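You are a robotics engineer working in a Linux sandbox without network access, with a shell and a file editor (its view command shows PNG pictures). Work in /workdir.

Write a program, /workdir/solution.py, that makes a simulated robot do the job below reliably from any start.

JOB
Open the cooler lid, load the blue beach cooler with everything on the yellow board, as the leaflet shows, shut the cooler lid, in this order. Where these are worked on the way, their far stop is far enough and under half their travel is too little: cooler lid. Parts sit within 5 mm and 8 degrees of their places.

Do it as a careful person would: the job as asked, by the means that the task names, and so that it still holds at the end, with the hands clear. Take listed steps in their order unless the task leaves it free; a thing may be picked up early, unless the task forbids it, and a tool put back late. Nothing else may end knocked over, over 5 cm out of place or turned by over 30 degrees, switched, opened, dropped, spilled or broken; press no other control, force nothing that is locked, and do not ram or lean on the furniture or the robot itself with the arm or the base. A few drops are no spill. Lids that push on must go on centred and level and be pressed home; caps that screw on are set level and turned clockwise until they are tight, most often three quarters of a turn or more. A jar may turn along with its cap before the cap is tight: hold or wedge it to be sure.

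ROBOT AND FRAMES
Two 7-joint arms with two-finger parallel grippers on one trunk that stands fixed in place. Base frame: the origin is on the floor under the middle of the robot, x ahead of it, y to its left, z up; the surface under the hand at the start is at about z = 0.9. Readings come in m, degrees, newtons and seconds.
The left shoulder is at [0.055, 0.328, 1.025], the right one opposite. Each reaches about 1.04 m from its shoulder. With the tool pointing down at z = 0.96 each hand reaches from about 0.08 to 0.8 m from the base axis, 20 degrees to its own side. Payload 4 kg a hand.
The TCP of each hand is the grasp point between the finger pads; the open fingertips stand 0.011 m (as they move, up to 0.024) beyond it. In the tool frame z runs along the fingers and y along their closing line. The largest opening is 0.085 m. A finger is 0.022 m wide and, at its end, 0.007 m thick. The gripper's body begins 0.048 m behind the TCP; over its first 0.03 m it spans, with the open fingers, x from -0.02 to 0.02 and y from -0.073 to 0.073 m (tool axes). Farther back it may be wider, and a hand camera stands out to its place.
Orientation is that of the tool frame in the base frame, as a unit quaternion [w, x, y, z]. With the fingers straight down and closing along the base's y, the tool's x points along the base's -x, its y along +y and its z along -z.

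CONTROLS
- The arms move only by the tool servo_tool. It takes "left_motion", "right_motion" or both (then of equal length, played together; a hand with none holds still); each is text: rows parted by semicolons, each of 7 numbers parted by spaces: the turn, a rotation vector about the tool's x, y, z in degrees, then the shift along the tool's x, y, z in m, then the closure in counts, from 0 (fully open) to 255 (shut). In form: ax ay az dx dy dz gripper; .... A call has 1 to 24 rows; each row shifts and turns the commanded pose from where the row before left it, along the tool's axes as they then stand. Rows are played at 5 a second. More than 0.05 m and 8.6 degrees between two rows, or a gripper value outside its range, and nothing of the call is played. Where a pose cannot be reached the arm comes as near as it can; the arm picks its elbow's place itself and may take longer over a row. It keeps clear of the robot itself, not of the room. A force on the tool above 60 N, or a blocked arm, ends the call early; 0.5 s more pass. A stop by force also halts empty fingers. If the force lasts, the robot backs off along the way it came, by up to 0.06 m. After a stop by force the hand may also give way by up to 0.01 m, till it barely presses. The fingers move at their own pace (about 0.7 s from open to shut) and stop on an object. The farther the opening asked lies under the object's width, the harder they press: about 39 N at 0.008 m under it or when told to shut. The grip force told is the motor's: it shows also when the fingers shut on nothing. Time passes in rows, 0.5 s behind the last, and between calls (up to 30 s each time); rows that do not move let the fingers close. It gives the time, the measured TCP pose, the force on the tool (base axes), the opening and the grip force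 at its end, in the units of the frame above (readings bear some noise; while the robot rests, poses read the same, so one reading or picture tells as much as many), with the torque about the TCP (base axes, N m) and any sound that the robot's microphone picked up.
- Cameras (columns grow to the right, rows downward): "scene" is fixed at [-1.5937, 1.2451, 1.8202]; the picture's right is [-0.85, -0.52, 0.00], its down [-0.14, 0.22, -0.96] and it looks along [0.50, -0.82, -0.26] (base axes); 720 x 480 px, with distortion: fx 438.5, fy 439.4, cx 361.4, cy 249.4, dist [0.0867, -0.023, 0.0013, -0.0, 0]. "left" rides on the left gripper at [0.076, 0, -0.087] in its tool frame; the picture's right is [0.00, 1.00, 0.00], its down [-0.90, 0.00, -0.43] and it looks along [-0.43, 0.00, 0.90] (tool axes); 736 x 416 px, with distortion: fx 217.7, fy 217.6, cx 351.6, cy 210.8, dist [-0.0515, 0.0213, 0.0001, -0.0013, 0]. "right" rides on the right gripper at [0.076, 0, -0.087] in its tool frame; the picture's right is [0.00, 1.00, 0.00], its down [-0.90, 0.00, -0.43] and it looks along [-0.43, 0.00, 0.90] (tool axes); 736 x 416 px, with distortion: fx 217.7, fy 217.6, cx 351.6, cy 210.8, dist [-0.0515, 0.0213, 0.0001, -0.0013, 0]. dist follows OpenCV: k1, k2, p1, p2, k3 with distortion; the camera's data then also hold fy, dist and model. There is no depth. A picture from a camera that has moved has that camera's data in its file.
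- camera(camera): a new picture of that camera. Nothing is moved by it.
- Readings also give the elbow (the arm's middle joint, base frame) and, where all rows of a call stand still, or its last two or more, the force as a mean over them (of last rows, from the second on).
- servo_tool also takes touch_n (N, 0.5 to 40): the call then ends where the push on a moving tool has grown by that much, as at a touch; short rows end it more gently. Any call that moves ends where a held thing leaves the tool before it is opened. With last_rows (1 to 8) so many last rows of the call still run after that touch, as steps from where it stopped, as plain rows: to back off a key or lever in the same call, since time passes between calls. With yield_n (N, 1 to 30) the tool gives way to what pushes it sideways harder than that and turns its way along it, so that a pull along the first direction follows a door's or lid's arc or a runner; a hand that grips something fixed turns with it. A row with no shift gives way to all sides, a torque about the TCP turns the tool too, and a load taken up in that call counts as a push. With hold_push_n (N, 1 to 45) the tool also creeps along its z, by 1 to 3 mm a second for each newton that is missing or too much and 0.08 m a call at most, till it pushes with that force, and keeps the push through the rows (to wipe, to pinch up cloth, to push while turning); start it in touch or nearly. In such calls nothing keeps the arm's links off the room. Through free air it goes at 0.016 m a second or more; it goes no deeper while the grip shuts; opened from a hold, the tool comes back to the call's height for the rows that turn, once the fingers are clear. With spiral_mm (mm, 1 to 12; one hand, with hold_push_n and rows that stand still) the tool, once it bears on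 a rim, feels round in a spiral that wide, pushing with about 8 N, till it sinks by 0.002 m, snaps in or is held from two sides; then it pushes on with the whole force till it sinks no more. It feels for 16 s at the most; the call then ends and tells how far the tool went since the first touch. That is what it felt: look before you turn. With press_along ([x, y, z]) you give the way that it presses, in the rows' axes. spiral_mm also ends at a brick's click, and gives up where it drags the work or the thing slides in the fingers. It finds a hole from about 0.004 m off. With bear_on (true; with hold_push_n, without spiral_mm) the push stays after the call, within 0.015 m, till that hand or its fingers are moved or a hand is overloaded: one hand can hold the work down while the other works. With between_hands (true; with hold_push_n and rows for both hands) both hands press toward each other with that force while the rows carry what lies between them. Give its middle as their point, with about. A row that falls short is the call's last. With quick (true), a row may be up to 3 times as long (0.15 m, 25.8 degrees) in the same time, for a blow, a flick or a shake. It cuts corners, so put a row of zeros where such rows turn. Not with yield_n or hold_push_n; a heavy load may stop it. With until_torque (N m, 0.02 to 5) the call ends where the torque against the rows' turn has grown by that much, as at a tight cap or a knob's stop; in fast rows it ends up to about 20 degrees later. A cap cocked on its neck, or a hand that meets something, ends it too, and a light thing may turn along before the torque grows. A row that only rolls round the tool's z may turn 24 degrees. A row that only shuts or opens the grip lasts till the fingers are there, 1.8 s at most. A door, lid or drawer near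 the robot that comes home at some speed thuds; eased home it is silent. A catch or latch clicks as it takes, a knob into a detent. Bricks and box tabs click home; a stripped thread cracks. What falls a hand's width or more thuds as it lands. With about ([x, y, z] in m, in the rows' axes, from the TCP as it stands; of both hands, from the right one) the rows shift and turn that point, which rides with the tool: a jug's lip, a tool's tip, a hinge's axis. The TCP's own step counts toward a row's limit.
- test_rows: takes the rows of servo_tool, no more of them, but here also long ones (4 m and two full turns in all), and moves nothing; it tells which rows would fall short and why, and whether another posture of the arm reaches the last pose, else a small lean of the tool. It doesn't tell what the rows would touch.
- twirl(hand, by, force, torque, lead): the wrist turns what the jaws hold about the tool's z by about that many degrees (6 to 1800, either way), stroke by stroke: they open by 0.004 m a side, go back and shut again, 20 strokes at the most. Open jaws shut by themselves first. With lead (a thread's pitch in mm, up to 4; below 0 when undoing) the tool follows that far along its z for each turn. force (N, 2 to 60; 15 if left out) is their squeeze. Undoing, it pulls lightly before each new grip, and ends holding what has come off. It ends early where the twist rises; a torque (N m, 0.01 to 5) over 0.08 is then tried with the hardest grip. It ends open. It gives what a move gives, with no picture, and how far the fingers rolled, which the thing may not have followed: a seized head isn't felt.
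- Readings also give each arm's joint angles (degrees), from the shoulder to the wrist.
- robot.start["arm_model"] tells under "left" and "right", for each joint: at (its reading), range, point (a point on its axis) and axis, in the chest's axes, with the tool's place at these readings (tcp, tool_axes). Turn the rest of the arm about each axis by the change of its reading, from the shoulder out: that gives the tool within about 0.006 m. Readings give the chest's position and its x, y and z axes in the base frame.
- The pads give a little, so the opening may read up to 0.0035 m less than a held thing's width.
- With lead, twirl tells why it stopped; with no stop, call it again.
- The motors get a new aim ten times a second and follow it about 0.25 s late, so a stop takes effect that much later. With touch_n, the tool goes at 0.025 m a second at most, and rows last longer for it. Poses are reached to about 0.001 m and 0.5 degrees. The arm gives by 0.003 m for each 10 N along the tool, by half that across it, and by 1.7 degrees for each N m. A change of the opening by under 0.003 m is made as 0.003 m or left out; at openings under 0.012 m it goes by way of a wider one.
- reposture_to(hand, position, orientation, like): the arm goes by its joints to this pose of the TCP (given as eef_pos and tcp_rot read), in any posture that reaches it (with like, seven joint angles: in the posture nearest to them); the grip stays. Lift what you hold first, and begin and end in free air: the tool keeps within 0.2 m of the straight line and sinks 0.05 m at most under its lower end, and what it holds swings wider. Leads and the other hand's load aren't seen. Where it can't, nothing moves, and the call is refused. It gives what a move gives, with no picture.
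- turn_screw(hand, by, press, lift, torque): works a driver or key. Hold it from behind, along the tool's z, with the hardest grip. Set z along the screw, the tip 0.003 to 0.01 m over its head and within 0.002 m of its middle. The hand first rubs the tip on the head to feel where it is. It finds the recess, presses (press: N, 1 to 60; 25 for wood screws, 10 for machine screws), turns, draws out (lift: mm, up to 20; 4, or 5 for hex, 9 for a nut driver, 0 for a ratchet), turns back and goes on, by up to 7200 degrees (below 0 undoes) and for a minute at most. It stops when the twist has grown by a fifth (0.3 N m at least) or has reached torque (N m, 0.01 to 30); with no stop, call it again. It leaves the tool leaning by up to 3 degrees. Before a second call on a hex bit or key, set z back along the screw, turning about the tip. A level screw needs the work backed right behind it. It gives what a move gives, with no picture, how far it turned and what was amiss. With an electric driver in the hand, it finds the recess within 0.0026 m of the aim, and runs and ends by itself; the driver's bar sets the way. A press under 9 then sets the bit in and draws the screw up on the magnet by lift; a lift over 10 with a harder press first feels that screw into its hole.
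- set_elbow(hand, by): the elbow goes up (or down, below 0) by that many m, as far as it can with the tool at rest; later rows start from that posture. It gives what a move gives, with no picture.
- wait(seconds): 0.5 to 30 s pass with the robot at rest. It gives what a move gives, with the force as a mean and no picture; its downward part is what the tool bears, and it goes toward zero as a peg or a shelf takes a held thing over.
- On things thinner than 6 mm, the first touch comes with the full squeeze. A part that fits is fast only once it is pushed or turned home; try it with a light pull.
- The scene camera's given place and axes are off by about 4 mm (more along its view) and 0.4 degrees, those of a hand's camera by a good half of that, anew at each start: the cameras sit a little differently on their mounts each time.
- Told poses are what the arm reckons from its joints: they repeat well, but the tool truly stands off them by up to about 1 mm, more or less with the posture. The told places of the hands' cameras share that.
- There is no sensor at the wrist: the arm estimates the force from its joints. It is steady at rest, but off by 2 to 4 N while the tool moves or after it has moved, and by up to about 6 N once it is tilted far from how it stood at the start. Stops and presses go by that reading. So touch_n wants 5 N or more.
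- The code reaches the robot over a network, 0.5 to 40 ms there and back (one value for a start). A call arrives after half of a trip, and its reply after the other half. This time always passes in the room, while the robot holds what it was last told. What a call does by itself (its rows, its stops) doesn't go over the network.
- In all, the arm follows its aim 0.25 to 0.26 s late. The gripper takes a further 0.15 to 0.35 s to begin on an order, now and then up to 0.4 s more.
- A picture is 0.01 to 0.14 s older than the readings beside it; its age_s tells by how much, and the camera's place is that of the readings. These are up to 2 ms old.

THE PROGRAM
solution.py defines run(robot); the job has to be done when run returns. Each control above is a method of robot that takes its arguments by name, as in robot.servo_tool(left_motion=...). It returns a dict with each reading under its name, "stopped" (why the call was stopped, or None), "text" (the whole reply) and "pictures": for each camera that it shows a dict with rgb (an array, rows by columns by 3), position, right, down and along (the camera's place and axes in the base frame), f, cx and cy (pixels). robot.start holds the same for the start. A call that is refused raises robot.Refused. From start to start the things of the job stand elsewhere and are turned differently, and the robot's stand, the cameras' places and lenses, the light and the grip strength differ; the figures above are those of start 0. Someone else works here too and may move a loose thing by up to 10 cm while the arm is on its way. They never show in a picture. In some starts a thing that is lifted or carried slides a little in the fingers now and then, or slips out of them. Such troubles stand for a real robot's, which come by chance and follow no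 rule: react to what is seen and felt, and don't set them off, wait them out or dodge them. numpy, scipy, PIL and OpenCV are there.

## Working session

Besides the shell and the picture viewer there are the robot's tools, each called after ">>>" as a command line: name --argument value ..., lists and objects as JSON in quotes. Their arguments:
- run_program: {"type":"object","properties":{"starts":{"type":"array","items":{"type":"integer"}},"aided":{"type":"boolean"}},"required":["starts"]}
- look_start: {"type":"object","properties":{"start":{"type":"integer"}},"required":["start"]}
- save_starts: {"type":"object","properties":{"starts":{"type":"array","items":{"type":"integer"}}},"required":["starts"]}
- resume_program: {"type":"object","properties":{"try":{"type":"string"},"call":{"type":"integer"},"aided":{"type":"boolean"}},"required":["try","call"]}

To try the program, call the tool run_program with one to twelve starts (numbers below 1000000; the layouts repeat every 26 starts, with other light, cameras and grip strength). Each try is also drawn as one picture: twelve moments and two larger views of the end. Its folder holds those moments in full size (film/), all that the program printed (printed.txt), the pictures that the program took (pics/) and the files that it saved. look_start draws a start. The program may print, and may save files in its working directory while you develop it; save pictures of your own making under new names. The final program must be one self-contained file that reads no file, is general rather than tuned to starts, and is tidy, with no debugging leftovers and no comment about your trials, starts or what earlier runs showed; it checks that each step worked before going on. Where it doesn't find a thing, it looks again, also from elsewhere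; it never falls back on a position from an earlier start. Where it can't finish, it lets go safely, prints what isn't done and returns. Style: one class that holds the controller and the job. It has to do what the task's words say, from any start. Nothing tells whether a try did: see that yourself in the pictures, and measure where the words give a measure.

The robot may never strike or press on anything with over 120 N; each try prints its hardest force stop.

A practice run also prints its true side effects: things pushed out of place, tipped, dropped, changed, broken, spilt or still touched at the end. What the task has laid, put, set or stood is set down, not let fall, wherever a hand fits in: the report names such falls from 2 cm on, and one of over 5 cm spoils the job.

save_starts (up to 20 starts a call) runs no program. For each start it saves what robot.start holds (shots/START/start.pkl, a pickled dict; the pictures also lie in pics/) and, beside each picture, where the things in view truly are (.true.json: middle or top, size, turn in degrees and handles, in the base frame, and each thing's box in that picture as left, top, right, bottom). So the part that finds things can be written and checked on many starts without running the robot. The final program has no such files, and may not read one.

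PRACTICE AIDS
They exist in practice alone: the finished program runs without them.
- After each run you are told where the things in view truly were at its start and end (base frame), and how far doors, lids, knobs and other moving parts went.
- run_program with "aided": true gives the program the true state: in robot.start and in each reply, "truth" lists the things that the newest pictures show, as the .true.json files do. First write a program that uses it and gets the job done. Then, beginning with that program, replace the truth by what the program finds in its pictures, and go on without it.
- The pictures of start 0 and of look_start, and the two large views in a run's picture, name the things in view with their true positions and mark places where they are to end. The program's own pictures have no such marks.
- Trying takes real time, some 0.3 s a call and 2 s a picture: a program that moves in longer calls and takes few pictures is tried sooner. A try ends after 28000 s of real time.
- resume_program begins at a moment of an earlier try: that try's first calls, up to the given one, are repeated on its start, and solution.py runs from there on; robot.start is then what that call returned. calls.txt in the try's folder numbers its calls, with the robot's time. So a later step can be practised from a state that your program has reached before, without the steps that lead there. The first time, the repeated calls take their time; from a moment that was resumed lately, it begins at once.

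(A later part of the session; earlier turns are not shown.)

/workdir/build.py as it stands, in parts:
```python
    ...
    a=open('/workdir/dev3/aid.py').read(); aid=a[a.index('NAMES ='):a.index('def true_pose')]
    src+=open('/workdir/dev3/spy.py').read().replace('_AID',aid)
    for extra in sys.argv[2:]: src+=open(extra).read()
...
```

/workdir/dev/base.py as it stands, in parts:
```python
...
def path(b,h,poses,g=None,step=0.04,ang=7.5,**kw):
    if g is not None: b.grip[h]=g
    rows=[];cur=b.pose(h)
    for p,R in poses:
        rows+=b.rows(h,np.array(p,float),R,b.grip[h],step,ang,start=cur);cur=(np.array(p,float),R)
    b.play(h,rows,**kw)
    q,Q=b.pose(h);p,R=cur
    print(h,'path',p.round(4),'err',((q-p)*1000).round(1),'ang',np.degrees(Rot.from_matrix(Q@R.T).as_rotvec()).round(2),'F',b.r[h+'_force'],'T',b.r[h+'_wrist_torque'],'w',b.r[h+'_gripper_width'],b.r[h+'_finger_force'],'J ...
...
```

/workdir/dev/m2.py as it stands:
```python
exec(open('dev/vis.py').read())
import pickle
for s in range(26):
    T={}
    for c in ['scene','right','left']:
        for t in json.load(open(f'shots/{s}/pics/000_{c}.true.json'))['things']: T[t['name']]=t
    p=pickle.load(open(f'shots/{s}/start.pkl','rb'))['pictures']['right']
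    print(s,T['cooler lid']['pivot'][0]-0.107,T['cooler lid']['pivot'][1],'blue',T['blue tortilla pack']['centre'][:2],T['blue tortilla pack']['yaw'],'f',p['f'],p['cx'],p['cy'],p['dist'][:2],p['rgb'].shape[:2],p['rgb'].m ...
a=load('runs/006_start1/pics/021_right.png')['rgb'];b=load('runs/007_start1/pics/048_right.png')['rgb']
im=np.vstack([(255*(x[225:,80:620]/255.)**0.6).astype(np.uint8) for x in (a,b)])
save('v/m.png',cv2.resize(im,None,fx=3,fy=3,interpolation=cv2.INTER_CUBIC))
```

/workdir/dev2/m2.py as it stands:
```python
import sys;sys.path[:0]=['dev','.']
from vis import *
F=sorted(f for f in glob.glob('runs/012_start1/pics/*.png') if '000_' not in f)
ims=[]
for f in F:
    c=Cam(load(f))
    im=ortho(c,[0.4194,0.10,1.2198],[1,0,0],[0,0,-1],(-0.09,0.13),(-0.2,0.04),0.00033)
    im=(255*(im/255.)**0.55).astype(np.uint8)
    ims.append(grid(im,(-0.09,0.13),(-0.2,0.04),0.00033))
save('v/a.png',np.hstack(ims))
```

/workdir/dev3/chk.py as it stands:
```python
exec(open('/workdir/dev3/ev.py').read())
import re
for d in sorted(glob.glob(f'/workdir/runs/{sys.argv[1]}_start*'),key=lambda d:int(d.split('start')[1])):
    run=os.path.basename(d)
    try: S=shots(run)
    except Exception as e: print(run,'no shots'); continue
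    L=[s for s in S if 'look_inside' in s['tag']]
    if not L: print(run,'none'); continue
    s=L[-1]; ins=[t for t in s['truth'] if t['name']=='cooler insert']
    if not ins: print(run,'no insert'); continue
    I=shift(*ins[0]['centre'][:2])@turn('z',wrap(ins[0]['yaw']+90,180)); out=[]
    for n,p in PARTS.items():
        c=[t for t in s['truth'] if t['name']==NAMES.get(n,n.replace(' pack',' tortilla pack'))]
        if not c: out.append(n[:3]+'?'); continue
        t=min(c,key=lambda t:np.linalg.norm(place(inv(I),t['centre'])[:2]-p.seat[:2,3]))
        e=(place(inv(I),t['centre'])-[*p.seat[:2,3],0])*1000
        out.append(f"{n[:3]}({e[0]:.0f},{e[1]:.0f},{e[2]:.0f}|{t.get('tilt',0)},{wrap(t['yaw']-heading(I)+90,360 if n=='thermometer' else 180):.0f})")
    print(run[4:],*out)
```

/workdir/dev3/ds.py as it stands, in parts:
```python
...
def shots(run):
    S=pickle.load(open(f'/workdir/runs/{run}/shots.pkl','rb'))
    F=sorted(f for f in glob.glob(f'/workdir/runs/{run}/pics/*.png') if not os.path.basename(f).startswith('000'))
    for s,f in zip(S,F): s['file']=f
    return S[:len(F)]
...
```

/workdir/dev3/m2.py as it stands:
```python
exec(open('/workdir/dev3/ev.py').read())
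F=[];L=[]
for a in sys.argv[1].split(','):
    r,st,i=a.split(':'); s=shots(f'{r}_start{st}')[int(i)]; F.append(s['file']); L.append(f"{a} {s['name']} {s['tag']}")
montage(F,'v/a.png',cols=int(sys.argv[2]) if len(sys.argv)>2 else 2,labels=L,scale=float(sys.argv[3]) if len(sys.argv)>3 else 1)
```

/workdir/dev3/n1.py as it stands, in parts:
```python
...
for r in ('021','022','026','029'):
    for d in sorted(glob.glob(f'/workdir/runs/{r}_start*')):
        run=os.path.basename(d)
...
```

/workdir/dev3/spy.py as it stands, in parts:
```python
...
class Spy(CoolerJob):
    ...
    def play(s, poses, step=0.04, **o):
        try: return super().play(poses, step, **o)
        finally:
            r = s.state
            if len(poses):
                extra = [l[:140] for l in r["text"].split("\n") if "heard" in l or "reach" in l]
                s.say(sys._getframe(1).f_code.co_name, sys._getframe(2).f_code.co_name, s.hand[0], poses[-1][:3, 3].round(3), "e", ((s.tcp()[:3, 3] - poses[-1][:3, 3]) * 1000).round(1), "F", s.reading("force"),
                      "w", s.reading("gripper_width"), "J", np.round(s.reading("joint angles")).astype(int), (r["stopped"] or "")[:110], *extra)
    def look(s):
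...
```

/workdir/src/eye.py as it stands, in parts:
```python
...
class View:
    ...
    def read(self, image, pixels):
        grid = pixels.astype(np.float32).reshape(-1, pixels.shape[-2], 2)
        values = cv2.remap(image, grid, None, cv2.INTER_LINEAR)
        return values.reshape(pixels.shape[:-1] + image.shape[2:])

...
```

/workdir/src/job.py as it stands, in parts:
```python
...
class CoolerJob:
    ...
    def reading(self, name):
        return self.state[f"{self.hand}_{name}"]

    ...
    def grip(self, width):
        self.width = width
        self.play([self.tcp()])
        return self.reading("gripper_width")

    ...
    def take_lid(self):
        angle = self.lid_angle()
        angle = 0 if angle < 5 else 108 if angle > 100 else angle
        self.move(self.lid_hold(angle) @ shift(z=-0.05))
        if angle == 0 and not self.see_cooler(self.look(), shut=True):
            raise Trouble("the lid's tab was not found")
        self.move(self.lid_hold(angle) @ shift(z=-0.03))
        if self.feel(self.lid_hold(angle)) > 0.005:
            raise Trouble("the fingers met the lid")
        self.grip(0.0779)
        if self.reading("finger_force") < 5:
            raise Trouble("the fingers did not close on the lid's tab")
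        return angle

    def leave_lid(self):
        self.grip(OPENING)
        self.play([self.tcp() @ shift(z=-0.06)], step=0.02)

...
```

>>> run_program --starts '[44,47,33,51,26,27,28,31]' --aided true

```text
start 44: the program ran to its end; ended at 297 s after 153 calls; force stops 0; side effects: none; picture: runs/031_start44/film.png
truly, at the start (base frame, m): cooler lid middle [0.603, -0.055, 1.078], turned to -0.0 degrees (shut 0.0, open 108.0); cooler insert middle [0.327, 0.009, 0.973], turned -113.0 degrees; warming stone middle [0.34, 0.19, 0.965], turned -90.0 degrees; warming stone middle [0.34, -0.17, 0.965], turned -90.0 degrees; yellow tortilla pack middle [0.34, -0.245, 0.965], turned -90.0 degrees; blue tortilla pack middle [0.34, 0.345, 0.965], turned -90.0 degrees; red tortilla pack middle [0.34, -0.325, 0.965], turned -90.0 degrees; green tortilla pack middle [0.34, 0.265, 0.965], turned -90.0 degrees; dial thermometer middle [0.246, -0.414, 0.928], turned 32.0 degrees; table marker middle [0.367, 0.393, 0.918], turned -79.0 degrees; dial middle [0.54, 0.49, 0.948], turned to 0.0 degrees (shut 0.0, open 355.0); tortilla middle [0.565, 0.25, 0.906], its own corners [[0.618, 0.205, 0.906], [0.61, 0.303, 0.906], [0.511, 0.295, 0.906], [0.52, 0.196, 0.906]], 100% lying open; white plate middle [0.565, 0.25, 0.91], turned -90.0 degrees; kitchen timer middle [0.54, 0.49, 0.917], turned -100.0 degrees; cooler handle middle [0.507, -0.055, 1.0], turned to 112.0 degrees (shut 112.0, open 0.0); press lever middle [0.659, -0.309, 0.939], turned to 183.0 degrees (shut 0.0, open 183.0)
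truly, at the end (base frame, m): cooler lid middle [0.758, -0.057, 1.166], turned to 108.0 degrees (shut 0.0, open 108.0); cooler insert middle [0.607, -0.061, 0.979], turned -90.0 degrees; warming stone middle [0.608, 0.049, 0.991], turned -90.0 degrees; warming stone middle [0.609, -0.17, 0.991], turned -90.0 degrees; yellow tortilla pack middle [0.306, -0.201, 0.957], turned -112.0 degrees; blue tortilla pack middle [0.34, 0.345, 0.965], turned -90.0 degrees; red tortilla pack middle [0.34, -0.325, 0.965], turned -90.0 degrees; green tortilla pack middle [0.34, 0.265, 0.965], turned -90.0 degrees; dial thermometer middle [0.244, -0.415, 0.928], turned 32.0 degrees; table marker middle [0.367, 0.393, 0.918], turned -79.0 degrees; cooler leaflet middle [0.325, -0.69, 1.033], turned -90.0 degrees; dial middle [0.54, 0.49, 0.948], turned to 0.0 degrees (shut 0.0, open 355.0)
truly, parts that move: cooler lid turns from 0 (shut) to 108 (open) degrees: -0 at the start, -0 to 108 on the way, 108 at the end; dial turns from 0 (shut) to 355 (open) degrees: 0 at the start, 0 to 0 on the way, 0 at the end; cooler handle turns from 112 (shut) to 0 (open) degrees: 112 at the start, 112 to 112 on the way, 112 at the end; press lever turns from 0 (shut) to 183 (open) degrees: 183 at the start, 183 to 183 on the way, 183 at the end; middle drawer slides from 0 (shut) to 380 (open) mm: 0 at the start, 0 to 0 on the way, 0 at the end; left drawer slides from 0 (shut) to 380 (open) mm: 0 at the start, 0 to 0 on the way, 0 at the end
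yellow pack: the part slipped out of the fingers
   at 205 shot 21 load_pack>move>play>play
yellow pack: the yellow pack is no longer where it was
   at 222 shot 25 load_pack>pick>see_standing>see_standing
yellow pack: the yellow pack is no longer where it was
   at 239 shot 29 load_pack>pick>see_standing>see_standing
yellow pack: the yellow pack is no longer where it was
   at 251 shot 32 load_pack>pick>see_standing>see_standing
yellow pack: the yellow pack is no longer where it was
   at 275 shot 36 load_pack>pick>see_standing>see_standing
yellow pack: the yellow pack is no longer where it was
   at 291 shot 40 load_pack>pick>see_standing>see_standing
Not done: yellow pack, blue pack, green pack, red pack, thermometer, marker, turn the dial upright, shut the lid
297

start 47: the program ran to its end; ended at 520 s after 297 calls; force stops 0; side effects: none; picture: runs/031_start47/film.png
truly, at the start (base frame, m): cooler lid middle [0.653, -0.205, 1.078], turned to -0.0 degrees (shut 0.0, open 108.0); cooler insert middle [0.412, -0.137, 0.967], turned -179.0 degrees; warming stone middle [0.382, 0.07, 0.965], turned -88.0 degrees; warming stone middle [0.394, -0.29, 0.965], turned -88.0 degrees; yellow tortilla pack middle [0.396, -0.365, 0.965], turned -88.0 degrees; blue tortilla pack middle [0.378, 0.225, 0.965], turned -88.0 degrees; red tortilla pack middle [0.398, -0.445, 0.965], turned -88.0 degrees; green tortilla pack middle [0.38, 0.145, 0.965], turned -88.0 degrees; dial thermometer middle [0.324, -0.521, 0.928], turned 141.0 degrees; table marker middle [0.476, -0.006, 0.918], turned 158.0 degrees; cooler handle middle [0.557, -0.205, 1.0], turned to 112.0 degrees (shut 112.0, open 0.0); dial middle [0.59, 0.34, 0.948], turned to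 0.0 degrees (shut 0.0, open 355.0); kitchen timer middle [0.59, 0.34, 0.917], turned -100.0 degrees; yellow parts board middle [0.388, -0.11, 0.922], turned -88.0 degrees; beach cooler middle [0.655, -0.205, 0.982], turned -90.0 degrees; middle drawer middle [0.419, -0.318, 0.754], slid to 0.0 (shut 0.0, open 0.38)
truly, at the end (base frame, m): cooler lid middle [0.67, -0.202, 1.078], turned to -0.0 degrees (shut 0.0, open 108.0); cooler insert middle [0.674, -0.2, 0.979], turned 89.0 degrees; warming stone middle [0.673, -0.309, 0.991], turned -91.0 degrees; yellow tortilla pack middle [0.678, -0.121, 0.991], turned -91.0 degrees; blue tortilla pack middle [0.676, -0.165, 0.991], turned -91.0 degrees; red tortilla pack middle [0.675, -0.233, 0.991], turned -91.0 degrees; green tortilla pack middle [0.674, -0.278, 0.991], turned -91.0 degrees; table marker middle [0.626, -0.199, 1.009], turned 89.0 degrees; cooler leaflet middle [0.368, -0.832, 1.033], turned -91.0 degrees
truly, parts that move: cooler lid turns from 0 (shut) to 108 (open) degrees: -0 at the start, -0 to 108 on the way, -0 at the end; cooler handle turns from 112 (shut) to 0 (open) degrees: 112 at the start, 112 to 112 on the way, 112 at the end; dial turns from 0 (shut) to 355 (open) degrees: 0 at the start, 0 to 0 on the way, 0 at the end; middle drawer slides from 0 (shut) to 380 (open) mm: 0 at the start, 0 to 0 on the way, 0 at the end; press lever turns from 0 (shut) to 183 (open) degrees: 183 at the start, 183 to 183 on the way, 183 at the end; left drawer slides from 0 (shut) to 380 (open) mm: 0 at the start, 0 to 0 on the way, 0 at the end; right drawer slides from 0 (shut) to 380 (open) mm: 0 at the start, 0 to 0 on the way, 0 at the end
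116 OFF held left stone [ 1. -0. -4.] 0
The cooler is loaded and shut.
520

start 33: the program ran to its end; ended at 559 s after 306 calls; force stops 0; side effects: none; picture: runs/031_start33/film.png
truly, at the start (base frame, m): cooler lid middle [0.603, -0.055, 1.078], turned to -0.0 degrees (shut 0.0, open 108.0); cooler insert middle [0.336, -0.012, 0.973], turned -169.0 degrees; warming stone middle [0.332, 0.183, 0.965], turned -90.0 degrees; warming stone middle [0.335, -0.177, 0.965], turned -90.0 degrees; yellow tortilla pack middle [0.335, -0.252, 0.965], turned -90.0 degrees; blue tortilla pack middle [0.331, 0.338, 0.965], turned -90.0 degrees; red tortilla pack middle [0.336, -0.332, 0.965], turned -90.0 degrees; green tortilla pack middle [0.332, 0.258, 0.965], turned -90.0 degrees; dial thermometer middle [0.263, -0.43, 0.928], turned -153.0 degrees; table marker middle [0.234, 0.331, 0.923], turned -58.0 degrees; dial middle [0.54, 0.49, 0.948], turned to 0.0 degrees (shut 0.0, open 355.0); tortilla middle [0.565, 0.25, 0.906], its own corners [[0.618, 0.205, 0.906], [0.61, 0.303, 0.906], [0.511, 0.295, 0.906], [0.52, 0.196, 0.906]], 100% lying open; white plate middle [0.565, 0.25, 0.91], turned -90.0 degrees; kitchen timer middle [0.54, 0.49, 0.917], turned -100.0 degrees; cooler handle middle [0.507, -0.055, 1.0], turned to 112.0 degrees (shut 112.0, open 0.0); press lever middle [0.659, -0.309, 0.939], turned to 183.0 degrees (shut 0.0, open 183.0)
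truly, at the end (base frame, m): cooler lid middle [0.618, -0.051, 1.078], turned to -0.0 degrees (shut 0.0, open 108.0); table marker middle [0.573, -0.048, 1.009], turned 88.0 degrees; cooler leaflet middle [0.325, -0.69, 1.033], turned -90.0 degrees; dial middle [0.54, 0.49, 0.948], turned to 0.0 degrees (shut 0.0, open 355.0)
truly, parts that move: cooler lid turns from 0 (shut) to 108 (open) degrees: -0 at the start, -0 to 108 on the way, -0 at the end; dial turns from 0 (shut) to 355 (open) degrees: 0 at the start, 0 to 0 on the way, 0 at the end; cooler handle turns from 112 (shut) to 0 (open) degrees: 112 at the start, 112 to 112 on the way, 112 at the end; press lever turns from 0 (shut) to 183 (open) degrees: 183 at the start, 183 to 183 on the way, 183 at the end; middle drawer slides from 0 (shut) to 380 (open) mm: 0 at the start, 0 to 0 on the way, 0 at the end; left drawer slides from 0 (shut) to 380 (open) mm: 0 at the start, 0 to 0 on the way, 0 at the end; right drawer slides from 0 (shut) to 380 (open) mm: 0 at the start, 0 to 0 on the way, 0 at the end
135 OFF held left stone [ 1. -0. -3.] 0
The cooler is loaded and shut.
559

start 51: the program ran to its end; ended at 578 s after 327 calls; force stops 0; side effects: none; picture: runs/031_start51/film.png
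truly, at the start (base frame, m): cooler lid middle [0.603, -0.055, 1.078], turned to -0.0 degrees (shut 0.0, open 108.0); cooler insert middle [0.337, 0.02, 0.973], turned -89.0 degrees; warming stone middle [0.335, 0.2, 0.965], turned -89.0 degrees; warming stone middle [0.34, -0.16, 0.965], turned -89.0 degrees; yellow tortilla pack middle [0.341, -0.235, 0.965], turned -89.0 degrees; blue tortilla pack middle [0.333, 0.355, 0.965], turned -89.0 degrees; red tortilla pack middle [0.342, -0.315, 0.965], turned -89.0 degrees; green tortilla pack middle [0.334, 0.275, 0.965], turned -89.0 degrees; dial thermometer middle [0.414, -0.378, 0.928], turned 146.0 degrees; table marker middle [0.235, 0.233, 0.923], turned 141.0 degrees; dial middle [0.54, 0.49, 0.948], turned to 0.0 degrees (shut 0.0, open 355.0); tortilla middle [0.565, 0.25, 0.906], its own corners [[0.618, 0.205, 0.906], [0.61, 0.303, 0.906], [0.511, 0.295, 0.906], [0.52, 0.196, 0.906]], 100% lying open; white plate middle [0.565, 0.25, 0.91], turned -90.0 degrees; kitchen timer middle [0.54, 0.49, 0.917], turned -100.0 degrees; cooler handle middle [0.507, -0.055, 1.0], turned to 112.0 degrees (shut 112.0, open 0.0); press lever middle [0.659, -0.309, 0.939], turned to 183.0 degrees (shut 0.0, open 183.0)
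truly, at the end (base frame, m): cooler lid middle [0.605, -0.054, 1.078], turned to -0.0 degrees (shut 0.0, open 108.0); table marker middle [0.558, -0.052, 1.009], turned -91.0 degrees; cooler leaflet middle [0.325, -0.69, 1.033], turned -90.0 degrees; dial middle [0.54, 0.49, 0.948], turned to 0.0 degrees (shut 0.0, open 355.0)
truly, parts that move: cooler lid turns from 0 (shut) to 108 (open) degrees: -0 at the start, -0 to 108 on the way, -0 at the end; dial turns from 0 (shut) to 355 (open) degrees: 0 at the start, 0 to 0 on the way, 0 at the end; cooler handle turns from 112 (shut) to 0 (open) degrees: 112 at the start, 112 to 112 on the way, 112 at the end; press lever turns from 0 (shut) to 183 (open) degrees: 183 at the start, 183 to 183 on the way, 183 at the end; middle drawer slides from 0 (shut) to 380 (open) mm: 0 at the start, 0 to 0 on the way, 0 at the end; left drawer slides from 0 (shut) to 380 (open) mm: 0 at the start, 0 to 0 on the way, 0 at the end; right drawer slides from 0 (shut) to 380 (open) mm: 0 at the start, 0 to 0 on the way, 0 at the end
marker: the fingers did not close on the part
   at 446 shot 51 load_pin>lay_out>take
460 OFF locate marker [  5. -33.  19.] 9
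470 OFF pin marker [-1. -2. -1.] -11
The cooler is loaded and shut.
578

start 26: the program ran to its end; ended at 615 s after 358 calls; force stops 0; side effects: none; picture: runs/031_start26/film.png
truly, at the start (base frame, m): cooler lid middle [0.603, -0.255, 1.078], turned to -0.0 degrees (shut 0.0, open 108.0); cooler insert middle [0.35, -0.246, 0.973], turned 170.0 degrees; warming stone middle [0.34, -0.01, 0.965], turned -90.0 degrees; warming stone middle [0.34, -0.37, 0.965], turned -90.0 degrees; yellow tortilla pack middle [0.34, -0.445, 0.965], turned -90.0 degrees; blue tortilla pack middle [0.34, 0.145, 0.965], turned -90.0 degrees; red tortilla pack middle [0.34, -0.525, 0.965], turned -90.0 degrees; green tortilla pack middle [0.34, 0.065, 0.965], turned -90.0 degrees; dial thermometer middle [0.258, -0.612, 0.928], turned -63.0 degrees; table marker middle [0.438, 0.163, 0.922], turned 99.0 degrees; cooler handle middle [0.507, -0.255, 1.0], turned to 112.0 degrees (shut 112.0, open 0.0); dial middle [0.54, 0.29, 0.948], turned to 0.0 degrees (shut 0.0, open 355.0); yellow parts board middle [0.34, -0.19, 0.922], turned -90.0 degrees; kitchen timer middle [0.54, 0.29, 0.917], turned -100.0 degrees; beach cooler middle [0.605, -0.255, 0.982], turned -90.0 degrees; middle drawer middle [0.369, -0.368, 0.754], slid to 0.0 (shut 0.0, open 0.38)
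truly, at the end (base frame, m): cooler lid middle [0.761, -0.249, 1.166], turned to 108.0 degrees (shut 0.0, open 108.0); cooler insert middle [0.61, -0.245, 0.979], turned 89.0 degrees; warming stone middle [0.613, -0.135, 0.991], turned -91.0 degrees; warming stone middle [0.61, -0.355, 0.991], turned -90.0 degrees; yellow tortilla pack middle [0.612, -0.166, 0.991], turned -91.0 degrees; blue tortilla pack middle [0.611, -0.21, 0.991], turned -91.0 degrees; red tortilla pack middle [0.609, -0.28, 0.991], turned -91.0 degrees; green tortilla pack middle [0.61, -0.323, 0.991], turned -90.0 degrees; dial thermometer middle [0.658, -0.245, 1.002], turned -93.0 degrees; table marker middle [0.562, -0.244, 1.009], turned 89.0 degrees
truly, parts that move: cooler lid turns from 0 (shut) to 108 (open) degrees: -0 at the start, -0 to 108 on the way, 108 at the end; cooler handle turns from 112 (shut) to 0 (open) degrees: 112 at the start, 112 to 112 on the way, 112 at the end; dial turns from 0 (shut) to 355 (open) degrees: 0 at the start, 0 to 0 on the way, 0 at the end; middle drawer slides from 0 (shut) to 380 (open) mm: 0 at the start, 0 to 0 on the way, 0 at the end; press lever turns from 0 (shut) to 183 (open) degrees: 183 at the start, 183 to 183 on the way, 183 at the end; right drawer slides from 0 (shut) to 380 (open) mm: 0 at the start, 0 to 0 on the way, 0 at the end; left drawer slides from 0 (shut) to 380 (open) mm: 0 at the start, 0 to 0 on the way, 0 at the end; kitchen scale tare button slides from 0 (shut) to 2 (open) mm: -0 at the start, -0 to -0 on the way, -0 at the end
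open the lid: the fingers did not close on the lid's tab
   at 34 shot 2 take_lid
open the lid: the fingers did not close on the lid's tab
   at 46 shot 5 take_lid
turn the dial upright: not seen to have worked
shut the lid: the fingers did not close on the lid's tab
   at 558 shot 66 take_lid
shut the lid: the fingers did not close on the lid's tab
   at 570 shot 67 take_lid
shut the lid: the fingers did not close on the lid's tab
   at 588 shot 68 take_lid
shut the lid: the fingers did not close on the lid's tab
   at 605 shot 69 take_lid
Not done: shut the lid
615

start 27: the program ran to its end; ended at 502 s after 304 calls; force stops 0; side effects: none; picture: runs/031_start27/film.png
truly, at the start (base frame, m): cooler lid middle [0.603, -0.205, 1.078], turned to -0.0 degrees (shut 0.0, open 108.0); cooler insert middle [0.337, -0.118, 0.973], turned -90.0 degrees; warming stone middle [0.337, 0.062, 0.965], turned -90.0 degrees; warming stone middle [0.336, -0.298, 0.965], turned -90.0 degrees; yellow tortilla pack middle [0.336, -0.373, 0.965], turned -90.0 degrees; blue tortilla pack middle [0.338, 0.217, 0.965], turned -90.0 degrees; red tortilla pack middle [0.336, -0.453, 0.965], turned -90.0 degrees; green tortilla pack middle [0.338, 0.137, 0.965], turned -90.0 degrees; dial thermometer middle [0.426, -0.515, 0.928], turned -116.0 degrees; table marker middle [0.368, 0.264, 0.918], turned 95.0 degrees; cooler handle middle [0.507, -0.205, 1.0], turned to 112.0 degrees (shut 112.0, open 0.0); dial middle [0.54, 0.34, 0.948], turned to 0.0 degrees (shut 0.0, open 355.0); kitchen timer middle [0.54, 0.34, 0.917], turned -100.0 degrees; beach cooler middle [0.605, -0.205, 0.982], turned -90.0 degrees; yellow parts board middle [0.337, -0.118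, 0.922], turned -90.0 degrees; press lever middle [0.659, -0.459, 0.939], turned to 183.0 degrees (shut 0.0, open 183.0)
truly, at the end (base frame, m): cooler lid middle [0.602, -0.202, 1.078], turned to -0.0 degrees (shut 0.0, open 108.0); table marker middle [0.557, -0.201, 1.009], turned 89.0 degrees; cooler leaflet middle [0.324, -0.825, 1.033], turned -88.0 degrees
truly, parts that move: cooler lid turns from 0 (shut) to 108 (open) degrees: -0 at the start, -0 to 108 on the way, -0 at the end; cooler handle turns from 112 (shut) to 0 (open) degrees: 112 at the start, 112 to 112 on the way, 112 at the end; dial turns from 0 (shut) to 355 (open) degrees: 0 at the start, 0 to 0 on the way, 0 at the end; press lever turns from 0 (shut) to 183 (open) degrees: 183 at the start, 183 to 183 on the way, 183 at the end; middle drawer slides from 0 (shut) to 380 (open) mm: 0 at the start, 0 to 0 on the way, 0 at the end; left drawer slides from 0 (shut) to 380 (open) mm: 0 at the start, 0 to 0 on the way, 0 at the end; right drawer slides from 0 (shut) to 380 (open) mm: 0 at the start, 0 to 0 on the way, 0 at the end; kitchen scale tare button slides from 0 (shut) to 2 (open) mm: -0 at the start, -0 to -0 on the way, -0 at the end
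The cooler is loaded and shut.
502

start 28: the program ran to its end; ended at 578 s after 330 calls; force stops 0; side effects: none; picture: runs/031_start28/film.png
truly, at the start (base frame, m): cooler lid middle [0.603, -0.105, 1.078], turned to -0.0 degrees (shut 0.0, open 108.0); cooler insert middle [0.333, -0.017, 0.973], turned -91.0 degrees; warming stone middle [0.335, 0.163, 0.965], turned -91.0 degrees; warming stone middle [0.331, -0.197, 0.965], turned -91.0 degrees; yellow tortilla pack middle [0.33, -0.272, 0.965], turned -91.0 degrees; blue tortilla pack middle [0.337, 0.318, 0.965], turned -91.0 degrees; red tortilla pack middle [0.329, -0.352, 0.965], turned -91.0 degrees; green tortilla pack middle [0.336, 0.238, 0.965], turned -91.0 degrees; dial thermometer middle [0.385, -0.404, 0.928], turned 98.0 degrees; table marker middle [0.317, 0.385, 0.918], turned 13.0 degrees; dial middle [0.54, 0.44, 0.948], turned to 0.0 degrees (shut 0.0, open 355.0); kitchen timer middle [0.54, 0.44, 0.917], turned -100.0 degrees; cooler handle middle [0.507, -0.105, 1.0], turned to 112.0 degrees (shut 112.0, open 0.0); tortilla middle [0.565, 0.2, 0.906], its own corners [[0.618, 0.155, 0.906], [0.61, 0.253, 0.906], [0.511, 0.245, 0.906], [0.52, 0.146, 0.906]], 100% lying open; white plate middle [0.565, 0.2, 0.91], turned -90.0 degrees; press lever middle [0.659, -0.359, 0.939], turned to 183.0 degrees (shut 0.0, open 183.0)
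truly, at the end (base frame, m): cooler lid middle [0.603, -0.104, 1.078], turned to -0.0 degrees (shut 0.0, open 108.0); table marker middle [0.556, -0.103, 1.009], turned 90.0 degrees; cooler leaflet middle [0.315, -0.717, 1.033], turned -89.0 degrees; dial middle [0.54, 0.44, 0.948], turned to 0.0 degrees (shut 0.0, open 355.0)
truly, parts that move: cooler lid turns from 0 (shut) to 108 (open) degrees: -0 at the start, -0 to 108 on the way, -0 at the end; dial turns from 0 (shut) to 355 (open) degrees: 0 at the start, 0 to 0 on the way, 0 at the end; cooler handle turns from 112 (shut) to 0 (open) degrees: 112 at the start, 112 to 112 on the way, 112 at the end; press lever turns from 0 (shut) to 183 (open) degrees: 183 at the start, 183 to 183 on the way, 183 at the end; middle drawer slides from 0 (shut) to 380 (open) mm: 0 at the start, 0 to 0 on the way, 0 at the end; left drawer slides from 0 (shut) to 380 (open) mm: 0 at the start, 0 to 0 on the way, 0 at the end; right drawer slides from 0 (shut) to 380 (open) mm: 0 at the start, 0 to 0 on the way, 0 at the end
The cooler is loaded and shut.
578

start 31: the program ran to its end; ended at 547 s after 304 calls; force stops 0; side effects: none; picture: runs/031_start31/film.png
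truly, at the start (base frame, m): cooler lid middle [0.653, -0.055, 1.078], turned to -0.0 degrees (shut 0.0, open 108.0); cooler insert middle [0.395, -0.018, 0.973], turned 88.0 degrees; warming stone middle [0.383, 0.177, 0.965], turned -90.0 degrees; warming stone middle [0.38, -0.183, 0.965], turned -90.0 degrees; yellow tortilla pack middle [0.38, -0.258, 0.965], turned -90.0 degrees; blue tortilla pack middle [0.384, 0.332, 0.965], turned -90.0 degrees; red tortilla pack middle [0.379, -0.338, 0.965], turned -90.0 degrees; green tortilla pack middle [0.383, 0.252, 0.965], turned -90.0 degrees; dial thermometer middle [0.434, -0.411, 0.928], turned 15.0 degrees; table marker middle [0.318, 0.419, 0.918], turned 135.0 degrees; dial middle [0.59, 0.49, 0.948], turned to 0.0 degrees (shut 0.0, open 355.0); tortilla middle [0.615, 0.25, 0.906], its own corners [[0.668, 0.205, 0.906], [0.66, 0.303, 0.906], [0.561, 0.295, 0.906], [0.57, 0.196, 0.906]], 100% lying open; white plate middle [0.615, 0.25, 0.91], turned -90.0 degrees; kitchen timer middle [0.59, 0.49, 0.917], turned -100.0 degrees; cooler handle middle [0.557, -0.055, 1.0], turned to 112.0 degrees (shut 112.0, open 0.0); left drawer middle [0.419, 0.305, 0.754], slid to 0.0 (shut 0.0, open 0.38)
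truly, at the end (base frame, m): cooler lid middle [0.653, -0.053, 1.078], turned to -0.0 degrees (shut 0.0, open 108.0); table marker middle [0.606, -0.054, 1.009], turned 93.0 degrees; cooler leaflet middle [0.375, -0.69, 1.033], turned -90.0 degrees
truly, parts that move: cooler lid turns from 0 (shut) to 108 (open) degrees: -0 at the start, -0 to 108 on the way, -0 at the end; dial turns from 0 (shut) to 355 (open) degrees: 0 at the start, 0 to 0 on the way, 0 at the end; cooler handle turns from 112 (shut) to 0 (open) degrees: 112 at the start, 112 to 112 on the way, 112 at the end; left drawer slides from 0 (shut) to 380 (open) mm: 0 at the start, 0 to 0 on the way, 0 at the end; press lever turns from 0 (shut) to 183 (open) degrees: 183 at the start, 183 to 183 on the way, 183 at the end; middle drawer slides from 0 (shut) to 380 (open) mm: 0 at the start, 0 to 0 on the way, 0 at the end; right drawer slides from 0 (shut) to 380 (open) mm: 0 at the start, 0 to 0 on the way, 0 at the end
81 OFF locate thermometer [-96. 240.  -5.] -16
The cooler is loaded and shut.
547
```

```bash
cd /workdir && python3 dev3/chk.py 031; cat > dev3/lf.py <<'E'
exec(open('/workdir/dev3/ev.py').read())
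for r in sys.argv[1].split(','):
    for d in sorted(glob.glob(f'/workdir/runs/{r}_start*')):
        run=os.path.basename(d); last=None; out=[]
        for i,s in enumerate(shots(run)):
            for t in s['truth']:
                if 'leaflet' in t['name'] and (last is None or np.linalg.norm(np.subtract(t['centre'],last))>0.0015):
                    out.append((i,s['name'][:8],t['centre'][:2],t['yaw'])); last=t['centre']
        if len(out)>1: print(run,out)
E
python3 dev3/lf.py 021,022,026,029,031; grep -h "dial " runs/031_start*/log.txt | grep true | awk '{printf "%s/%s%s%s ", $3,$5,$6,$7} END{print ""}'; grep -B3 "TROUBLE the fingers did not close on the lid" runs/031_start26/log.txt | grep -E "grip|feel" | cut -c1-150; grep -h "grip take_lid" runs/029*/log.txt runs/031*/log.txt | sed 's/.* w //' | cut -d' ' -f1 | tr '\n' ' '
```

```text
start26 ins(0,-0,979|0,0) lef(2,-0,991|0,0) rig(1,-1,991|0,0) yel(2,1,991|0,0) blu(0,-0,991|0,0) gre(1,1,991|0,0) red(-0,0,991|0,0) the(-0,1,1002|2,-2) mar(-0,0,1009|1,0)
start27 ins(0,0,979|0,0) lef(0,1,991|0,0) rig(3,1,991|0,0) yel(-0,1,991|0,0) blu(1,-1,991|0,0) gre(2,-0,991|0,0) red(2,2,991|0,0) the(-0,1,1002|2,-1) mar(1,0,1009|0,-1)
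start28 ins(0,0,979|0,0) lef(1,1,991|0,0) rig(0,1,991|0,-1) yel(2,0,991|0,0) blu(-2,-1,991|0,0) gre(-4,1,991|0,0) red(-2,2,991|0,0) the(0,0,1002|0,2) mar(-1,0,1009|2,0)
start31 ins(0,0,979|0,0) lef(1,1,991|0,0) rig(-3,-0,991|0,0) yel(3,0,991|0,-1) blu(-0,-1,991|0,0) gre(2,-1,991|0,0) red(0,2,991|0,0) the(0,0,1002|0,0) mar(-0,-0,1009|0,2)
start33 ins(0,0,979|0,0) lef(1,1,991|0,0) rig(3,1,991|0,0) yel(3,1,991|0,0) blu(2,-1,991|0,0) gre(2,1,991|0,0) red(2,3,991|0,0) the(0,1,1002|0,-1) mar(-0,0,1009|2,0)
start44 ins(0,0,979|0,0) lef(1,1,991|0,0) rig(2,0,991|0,0) yel(-301,-219,957|90,-22) blu(-267,370,965|0,0) gre(-267,404,965|0,0) red(-267,-228,965|0,0) the? mar(-192,454,918|90,11)
start47 ins(-0,0,979|0,0) lef(0,1,991|0,0) rig(2,1,991|0,0) yel(2,1,991|0,0) blu(0,-1,991|0,1) gre(1,-0,991|0,0) red(1,2,991|0,0) the(-1,-0,1002|2,-3) mar(-1,-1,1009|1,0)
start51 ins(0,0,979|0,0) lef(1,-1,991|0,0) rig(0,0,991|0,0) yel(0,1,991|0,-1) blu(1,-1,991|0,-1) gre(0,-1,991|0,0) red(0,2,991|0,0) the(1,0,1002|2,2) mar(0,0,1009|2,-1)
-125.0/-123[1.10.3] -83.0/-78[-0.1.7] -39.0/-34[1.31.6] 5.0/6[1.72.2] 3.0/4[1.41.8] 2.0/2[1.22.2] 11.0/2[0.72.7] 4.0/2[1.12.3] 172.0/171[0.4 126.0/123[-0.10.5] 83.0/80[1.40.2] 35.0/34[1.2 -4.0/-1[0.60.1] -2.0/2[1.11.6] -3.0/2[1.21.6] -166.0/-168[-0.1-0.7] -123.0/-124[0.6 -80.0/-79[0.6 -41.0/-34[0.1 8.0/7[0.7 3.0/3[0.9 4.0/2[-0.3-0.4] -3.0/-2[-0.1-0.9] -168.0/-170[-0.10.7] -128.0/-123[-0.12.4] -81.0/-79[-0.1.2] -34.0/-33[-1.2-0.5] 1.0/-1[-0.81. 0.0/-1[-0.50.8] -148.0/-149[1.3 -100.0/-99[1.0.4] -58.0/-55[1.6 -12.0/-10[1.71. 0.0/2[1.41.3] -1.0/2[1.41.4] 172.0/170[0.80.2] 126.0/124[1.40.1] 79.0/79[1.7 31.0/34[1.10.6] -1.0/4[0.90.3] 1.0/4[0.80.2] -145.0/-144[-1.21.1] -100.0/-102[-0.5-1.4] -57.0/-57[-1.-1.] -9.0/-11[0.3 -1.0/-2[0.10.1] -2.0/-2[0.60.2] 
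  28.9 feel take_lid r [ 0.486 -0.253  1.084] e [ 0.  -0.6  1.4] F [-3.5, 1.0, 1.0] w 0.0853 J [-21 -12 -35 130  34  11 -47] 
  34.5 grip take_lid r [ 0.486 -0.254  1.086] e [-1.1 -0.4 -0.4] F [-4.3, 0.8, 1.4] w 0.08 J [-22 -12 -35 130  34  10 -47] 
  44.5 feel take_lid r [ 0.479 -0.252  1.085] e [-0.   0.7  1.2] F [-3.7, 1.4, 5.0] w 0.0853 J [-23 -13 -36 131  30  11 -44] 
  45.6 grip take_lid r [ 0.479 -0.252  1.086] e [-0.7 -0.7  0.3] F [-4.0, 0.2, 4.1] w 0.08 J [-23 -13 -36 131  30  11 -44] 
 557.4 feel take_lid r [ 0.777 -0.25   1.28 ] e [ 0.6 -0.2  0.7] F [-2.5, 1.2, 3.0] w 0.0853 J [-12  27 -41  60  45  49 -33] 
 558.5 grip take_lid r [ 0.777 -0.25   1.281] e [-0.1 -0.5 -0.1] F [-2.6, 0.1, 3.3] w 0.08 J [-12  27 -41  60  45  49 -33] 
 569.1 feel take_lid r [ 0.779 -0.249  1.28 ] e [ 0.7 -0.3  0.2] F [-3.4, 0.4, 1.1] w 0.0853 J [-12  27 -41  60  44  48 -33] 
 570.1 grip take_lid r [ 0.779 -0.249  1.28 ] e [-0.8 -1.  -0.3] F [-2.9, -2.1, 1.7] w 0.08 J [-12  27 -41  60  44  48 -33] 
 582.5 feel take_lid r [ 0.782 -0.248  1.28 ] e [ 0.8 -1.1 -1. ] F [-2.5, -0.7, 1.5] w 0.0853 J [-11  27 -41  60  45  48 -33] 
 588.1 grip take_lid r [ 0.783 -0.249  1.279] e [-0.8  0.7  0.6] F [-5.1, 0.8, 1.1] w 0.08 J [-11  27 -41  60  45  48 -33] 
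 599.2 feel take_lid r [ 0.787 -0.249  1.28 ] e [-0.3 -0.1  1. ] F [-4.1, 1.7, 2.5] w 0.0853 J [-10  28 -38  58  44  49 -32] 
 604.7 grip take_lid r [ 0.786 -0.249  1.281] e [-0.6 -0.3 -0.4] F [-3.5, 0.5, 3.0] w 0.08 J [-10  27 -39  58  44  49 -32] 
0.08 0.08 0.0799 0.0799 0.0799 0.0799 0.0799 0.0799 0.0801 0.0801 0.08 0.08 0.08 0.08 0.0802 0.0802 0.0801 0.0801 0.08 0.08 0.08 0.08 0.0799 0.0799 0.08 0.08 0.08 0.08 0.08 0.08 0.08 0.0801 0.0801 0.0799 0.0799 0.0799 0.0799 0.0801 0.0801 0.0801 0.08 0.08 0.0799 0.0799 
```

```bash
cd /workdir && sed -n 1,22p runs/031_start26/calls.txt | cut -c1-170; grep -n "0.0779\|0\.07[5-8]" dev2/*.py src_old/*/job.py 2>/dev/null | head -8 | cut -c1-200; sed -n 1,16p runs/031_start26/log.txt | cut -c1-200
```

```text
1 1.7 s servo_tool
2 10.3 s reposture_to
3 11.8 s servo_tool
4 20.3 s reposture_to
5 22.1 s servo_tool
6 22.1 s camera
7 24.6 s servo_tool
8 24.6 s camera
9 26.3 s servo_tool
10 26.4 s camera
11 27.2 s servo_tool
12 28.9 s servo_tool
13 34.5 s servo_tool
14 35.8 s servo_tool
15 37.0 s servo_tool
16 38.5 s servo_tool
17 38.5 s camera
18 40.0 s servo_tool
19 40.1 s camera
20 41.7 s servo_tool
21 41.7 s camera
22 42.6 s servo_tool
dev2/ctl.py:10:CAMERA = np.array([0.076, 0.0, -0.087])
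dev2/ctl.py:14:SLOTS = {"yellow": 0.0785, "blue": 0.0355, "green": -0.0785, "red": -0.0355}
dev2/ctl.py:150:    def travel(self, hand, pose, height=RIM + 0.075):
dev2/ctl.py:161:            self.move(hand, at_height(here, max(here[2, 3], RIM + 0.075)), shift(*(hub[:3, 3] - here[:3, 3])) @ here)
dev2/ctl.py:171:        self.move(hand, at_height(here, max(here[2, 3], RIM + 0.075)), shift(0.34 - here[0, 3], 0.36 * SIDE[hand] - here[1, 3], 1.28 - here[2, 3]) @ here)
dev2/ctl.py:197:        self.grip(hand, 0.0779)
dev2/ctl.py:216:        self.grip(hand, 0.0779)
dev2/ctl.py:247:        self.move(hand, shift(z=0.075) @ here, shift(0, np.clip(aside, -0.25, 0.25) - aside, 0.13) @ here, step=0.025)
   0.0 STEP open the lid
   1.7 unwind park l [0.35 0.35 1.26] e [-0.2  0.5  0.8] F [-1.4, 0.1, 1.5] w 0.0853 J [-115  -15  -80   65  -16  117 -152] 
  11.8 unwind limber r [ 0.35 -0.28  1.26] e [ 0.1 -0.1  0.3] F [1.5, -1.1, 0.2] w 0.0853 J [113 -18  72  68  19 116 147] 
  22.1 move travel r [ 0.36 -0.2   1.27] e [-0.3  0.9  0. ] F [-2.4, 2.2, 1.9] w 0.0853 J [ -5 -27 -26  97   4  66 -22] 
  22.1   LOOK 0 open the lid search_cooler<lid_angle
  24.6 move travel r [ 0.409 -0.251  1.205] e [-0.  -1.   0.2] F [-2.2, 1.6, 1.4] w 0.0853 J [ -1 -32 -20 126  22  27 -37] 
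  24.6   LOOK 1 open the lid lid_angle<lid_angle
  24.6      lid 0
  26.3 move take_lid r [ 0.443 -0.253  1.115] e [-0.1  0.3 -0.1] F [-3.5, 2.2, 3.3] w 0.0853 J [ -4 -20 -20 130  23  20 -37] 
  26.3   LOOK 2 open the lid take_lid<open_lid
  27.2 move take_lid r [ 0.463 -0.253  1.103] e [ 0.3  0.7 -0.5] F [-2.1, 1.5, 2.3] w 0.0853 J [ -8 -16 -24 130  26  16 -39] 
  28.9 feel take_lid r [ 0.486 -0.253  1.084] e [ 0.  -0.6  1.4] F [-3.5, 1.0, 1.0] w 0.0853 J [-21 -12 -35 130  34  11 -47] 
  34.5 grip take_lid r [ 0.486 -0.254  1.086] e [-1.1 -0.4 -0.4] F [-4.3, 0.8, 1.4] w 0.08 J [-22 -12 -35 130  34  10 -47] 
  34.5 TROUBLE the fingers did not close on the lid's tab ['take_lid']
  35.8 back_off back_off r [ 0.485 -0.254  1.14 ] e [1.8 1.2 0.1] F [-1.6, 1.4, -0.8] w 0.08 J [ -5 -14 -20 122  23  22 -34] 
  37.0 grip back_off r [ 0.487 -0.253  1.14 ] e [-1.  -0.7  0.1] F [-2.0, 1.6, 0.8] w 0.0849 J [ -5 -14 -20 122  23  22 -34]  heard: click
```

```bash
cd /workdir && cat > dev3/x4.py <<'E'

def run(robot):
    for c in (22, 0, 22, 0, 24, 0, 26, 0, 28, 0, 32, 0, 40):
        r = robot.servo_tool(right_motion=f"0 0 0 0 0 0 {c}")
        if c:
            r2 = robot.wait(seconds=0.5)
            print(c, round(r["time_s"], 1), r["right_gripper_width"], r["right_finger_force"], r2["right_finger_force"], [l for l in r["text"].split("\n") if not l.startswith(("left", "right_", "time", "chest"))][:2])
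E
cp dev3/x4.py solution.py
```

```text
(no output)
```

>>> resume_program --try "031_start26" --call 12

```text
start 26: the program ran to its end; ended at 66 s after 20 calls; force stops 0; side effects: cooler lid is still touched; picture: runs/032_start26/film.png
truly, at the start (base frame, m): cooler lid middle [0.603, -0.255, 1.078], turned to -0.0 degrees (shut 0.0, open 108.0); cooler insert middle [0.35, -0.246, 0.973], turned 170.0 degrees; warming stone middle [0.34, -0.01, 0.965], turned -90.0 degrees; warming stone middle [0.34, -0.37, 0.965], turned -90.0 degrees; yellow tortilla pack middle [0.34, -0.445, 0.965], turned -90.0 degrees; blue tortilla pack middle [0.34, 0.145, 0.965], turned -90.0 degrees; red tortilla pack middle [0.34, -0.525, 0.965], turned -90.0 degrees; green tortilla pack middle [0.34, 0.065, 0.965], turned -90.0 degrees; dial thermometer middle [0.258, -0.612, 0.928], turned -63.0 degrees; table marker middle [0.438, 0.163, 0.922], turned 99.0 degrees; cooler handle middle [0.507, -0.255, 1.0], turned to 112.0 degrees (shut 112.0, open 0.0); dial middle [0.54, 0.29, 0.948], turned to 0.0 degrees (shut 0.0, open 355.0); yellow parts board middle [0.34, -0.19, 0.922], turned -90.0 degrees; kitchen timer middle [0.54, 0.29, 0.917], turned -100.0 degrees; beach cooler middle [0.605, -0.255, 0.982], turned -90.0 degrees; middle drawer middle [0.369, -0.368, 0.754], slid to 0.0 (shut 0.0, open 0.38)
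truly, at the end (base frame, m): cooler lid middle [0.606, -0.254, 1.078], turned to 0.0 degrees (shut 0.0, open 108.0); cooler insert middle [0.35, -0.246, 0.973], turned 170.0 degrees; warming stone middle [0.34, -0.01, 0.965], turned -90.0 degrees; warming stone middle [0.34, -0.37, 0.965], turned -90.0 degrees; yellow tortilla pack middle [0.34, -0.445, 0.965], turned -90.0 degrees; blue tortilla pack middle [0.34, 0.145, 0.965], turned -90.0 degrees; red tortilla pack middle [0.34, -0.525, 0.965], turned -90.0 degrees; green tortilla pack middle [0.34, 0.065, 0.965], turned -90.0 degrees; table marker middle [0.438, 0.163, 0.922], turned 99.0 degrees; cooler handle middle [0.509, -0.254, 1.0], turned to 112.0 degrees (shut 112.0, open 0.0); beach cooler middle [0.607, -0.254, 0.982], turned -90.0 degrees; yellow parts board middle [0.34, -0.19, 0.922], turned -90.0 degrees; tortilla middle [0.565, 0.05, 0.906], its own corners [[0.618, 0.005, 0.906], [0.61, 0.103, 0.906], [0.511, 0.095, 0.906], [0.52, -0.004, 0.906]], 100% lying open; white plate middle [0.565, 0.05, 0.91], turned -90.0 degrees; middle drawer middle [0.369, -0.368, 0.754], slid to 0.0 (shut 0.0, open 0.38)
truly, parts that move: cooler lid turns from 0 (shut) to 108 (open) degrees: -0 at the start, -0 to -0 on the way, 0 at the end; cooler handle turns from 112 (shut) to 0 (open) degrees: 112 at the start, 112 to 112 on the way, 112 at the end; dial turns from 0 (shut) to 355 (open) degrees: 0 at the start, 0 to 0 on the way, 0 at the end; middle drawer slides from 0 (shut) to 380 (open) mm: 0 at the start, 0 to 0 on the way, 0 at the end; press lever turns from 0 (shut) to 183 (open) degrees: 183 at the start, 183 to 183 on the way, 183 at the end
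22 34.5 0.08 3.0 3.0 ["right joints allow a turn about the tool's z of: [230.0, -260.0]"]
22 42.2 0.08 3.5 3.8 ["right joints allow a turn about the tool's z of: [230.0, -260.0]"]
24 49.9 0.08 6.2 5.4 ["right joints allow a turn about the tool's z of: [230.0, -260.0]"]
26 53.8 0.08 18.9 19.2 ["right joints allow a turn about the tool's z of: [230.0, -260.0]"]
28 57.7 0.08 19.6 19.5 ["right joints allow a turn about the tool's z of: [230.0, -260.0]"]
32 61.6 0.08 19.5 19.7 ["right joints allow a turn about the tool's z of: [230.0, -260.0]"]
40 64.7 0.08 20.6 19.6 ["right joints allow a turn about the tool's z of: [230.0, -260.0]"]
```

```bash
cd /workdir && python3 - <<'E'
s=open('src/job.py').read()
s=s.replace('''        self.grip(0.0779)
        if self.reading("finger_force") < 5:
            raise Trouble''','''        if abs(self.grip(0.076) - 0.08) > 0.0015:
            self.leave_lid()
            raise Trouble''')
open('src/job.py','w').write(s)
s=open('dev3/spy.py').read()
s=s.replace('''"w", s.reading("gripper_width"), "J"''','''"w", s.reading("gripper_width"), s.reading("finger_force"), "J"''')
open('dev3/spy.py','w').write(s)
E
grep -B5 -m1 "TROUBLE" runs/031_start44/log.txt | cut -c1-250; python3 dev3/m2.py 031:44:23,031:44:25 2 1; grep -h "slipped" runs/0*/printed.txt | sort | uniq -c
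```

```text
 198.0 move pick r [ 0.318 -0.245  1.05 ] e [ 0.1 -0.3  1. ] F [-1.5, 0.2, 0.4] w 0.0553 J [ -8 -23 -24 126  -3  52 -16] 
 200.1 feel take r [ 0.318 -0.245  1.015] e [ 0.4 -0.3 -0.6] F [-0.7, 0.6, 0.8] w 0.0553 J [ -9 -21 -26 131  -2  44 -18] 
 202.0 grip take r [ 0.318 -0.245  1.015] e [0.  0.  0.1] F [-0.8, 0.7, 1.1] w 0.026 J [ -9 -21 -27 131  -2  44 -18] 
 203.5 move take r [ 0.318 -0.245  1.06 ] e [-0.4  0.1 -0.3] F [-1.4, 0.1, -5.2] w 0.026 J [ -7 -23 -23 124  -3  54 -16] 
 205.0 move load_pack r [0.585 0.008 1.202] e [-266.4 -251.7  -16.3] F [-0.7, 1.8, -2.1] w 0.0 J [ -7 -24 -19 101  -2  77 -14] stopped in row 5 (right hand): the held thing left the tool; the commanded pose is now the measured one
 205.0 TROUBLE the part slipped out of the fingers ['load_pack', 'move', 'play', 'play']
      1 blue pack: the part slipped out of the fingers
      1 insert: the part slipped out of the fingers
      1 left stone: the part slipped out of the fingers
      1 marker: the part slipped out of the fingers
      1 right stone: the part slipped out of the fingers
      1 thermometer: the part slipped out of the fingers
      3 yellow pack: the part slipped out of the fingers
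```

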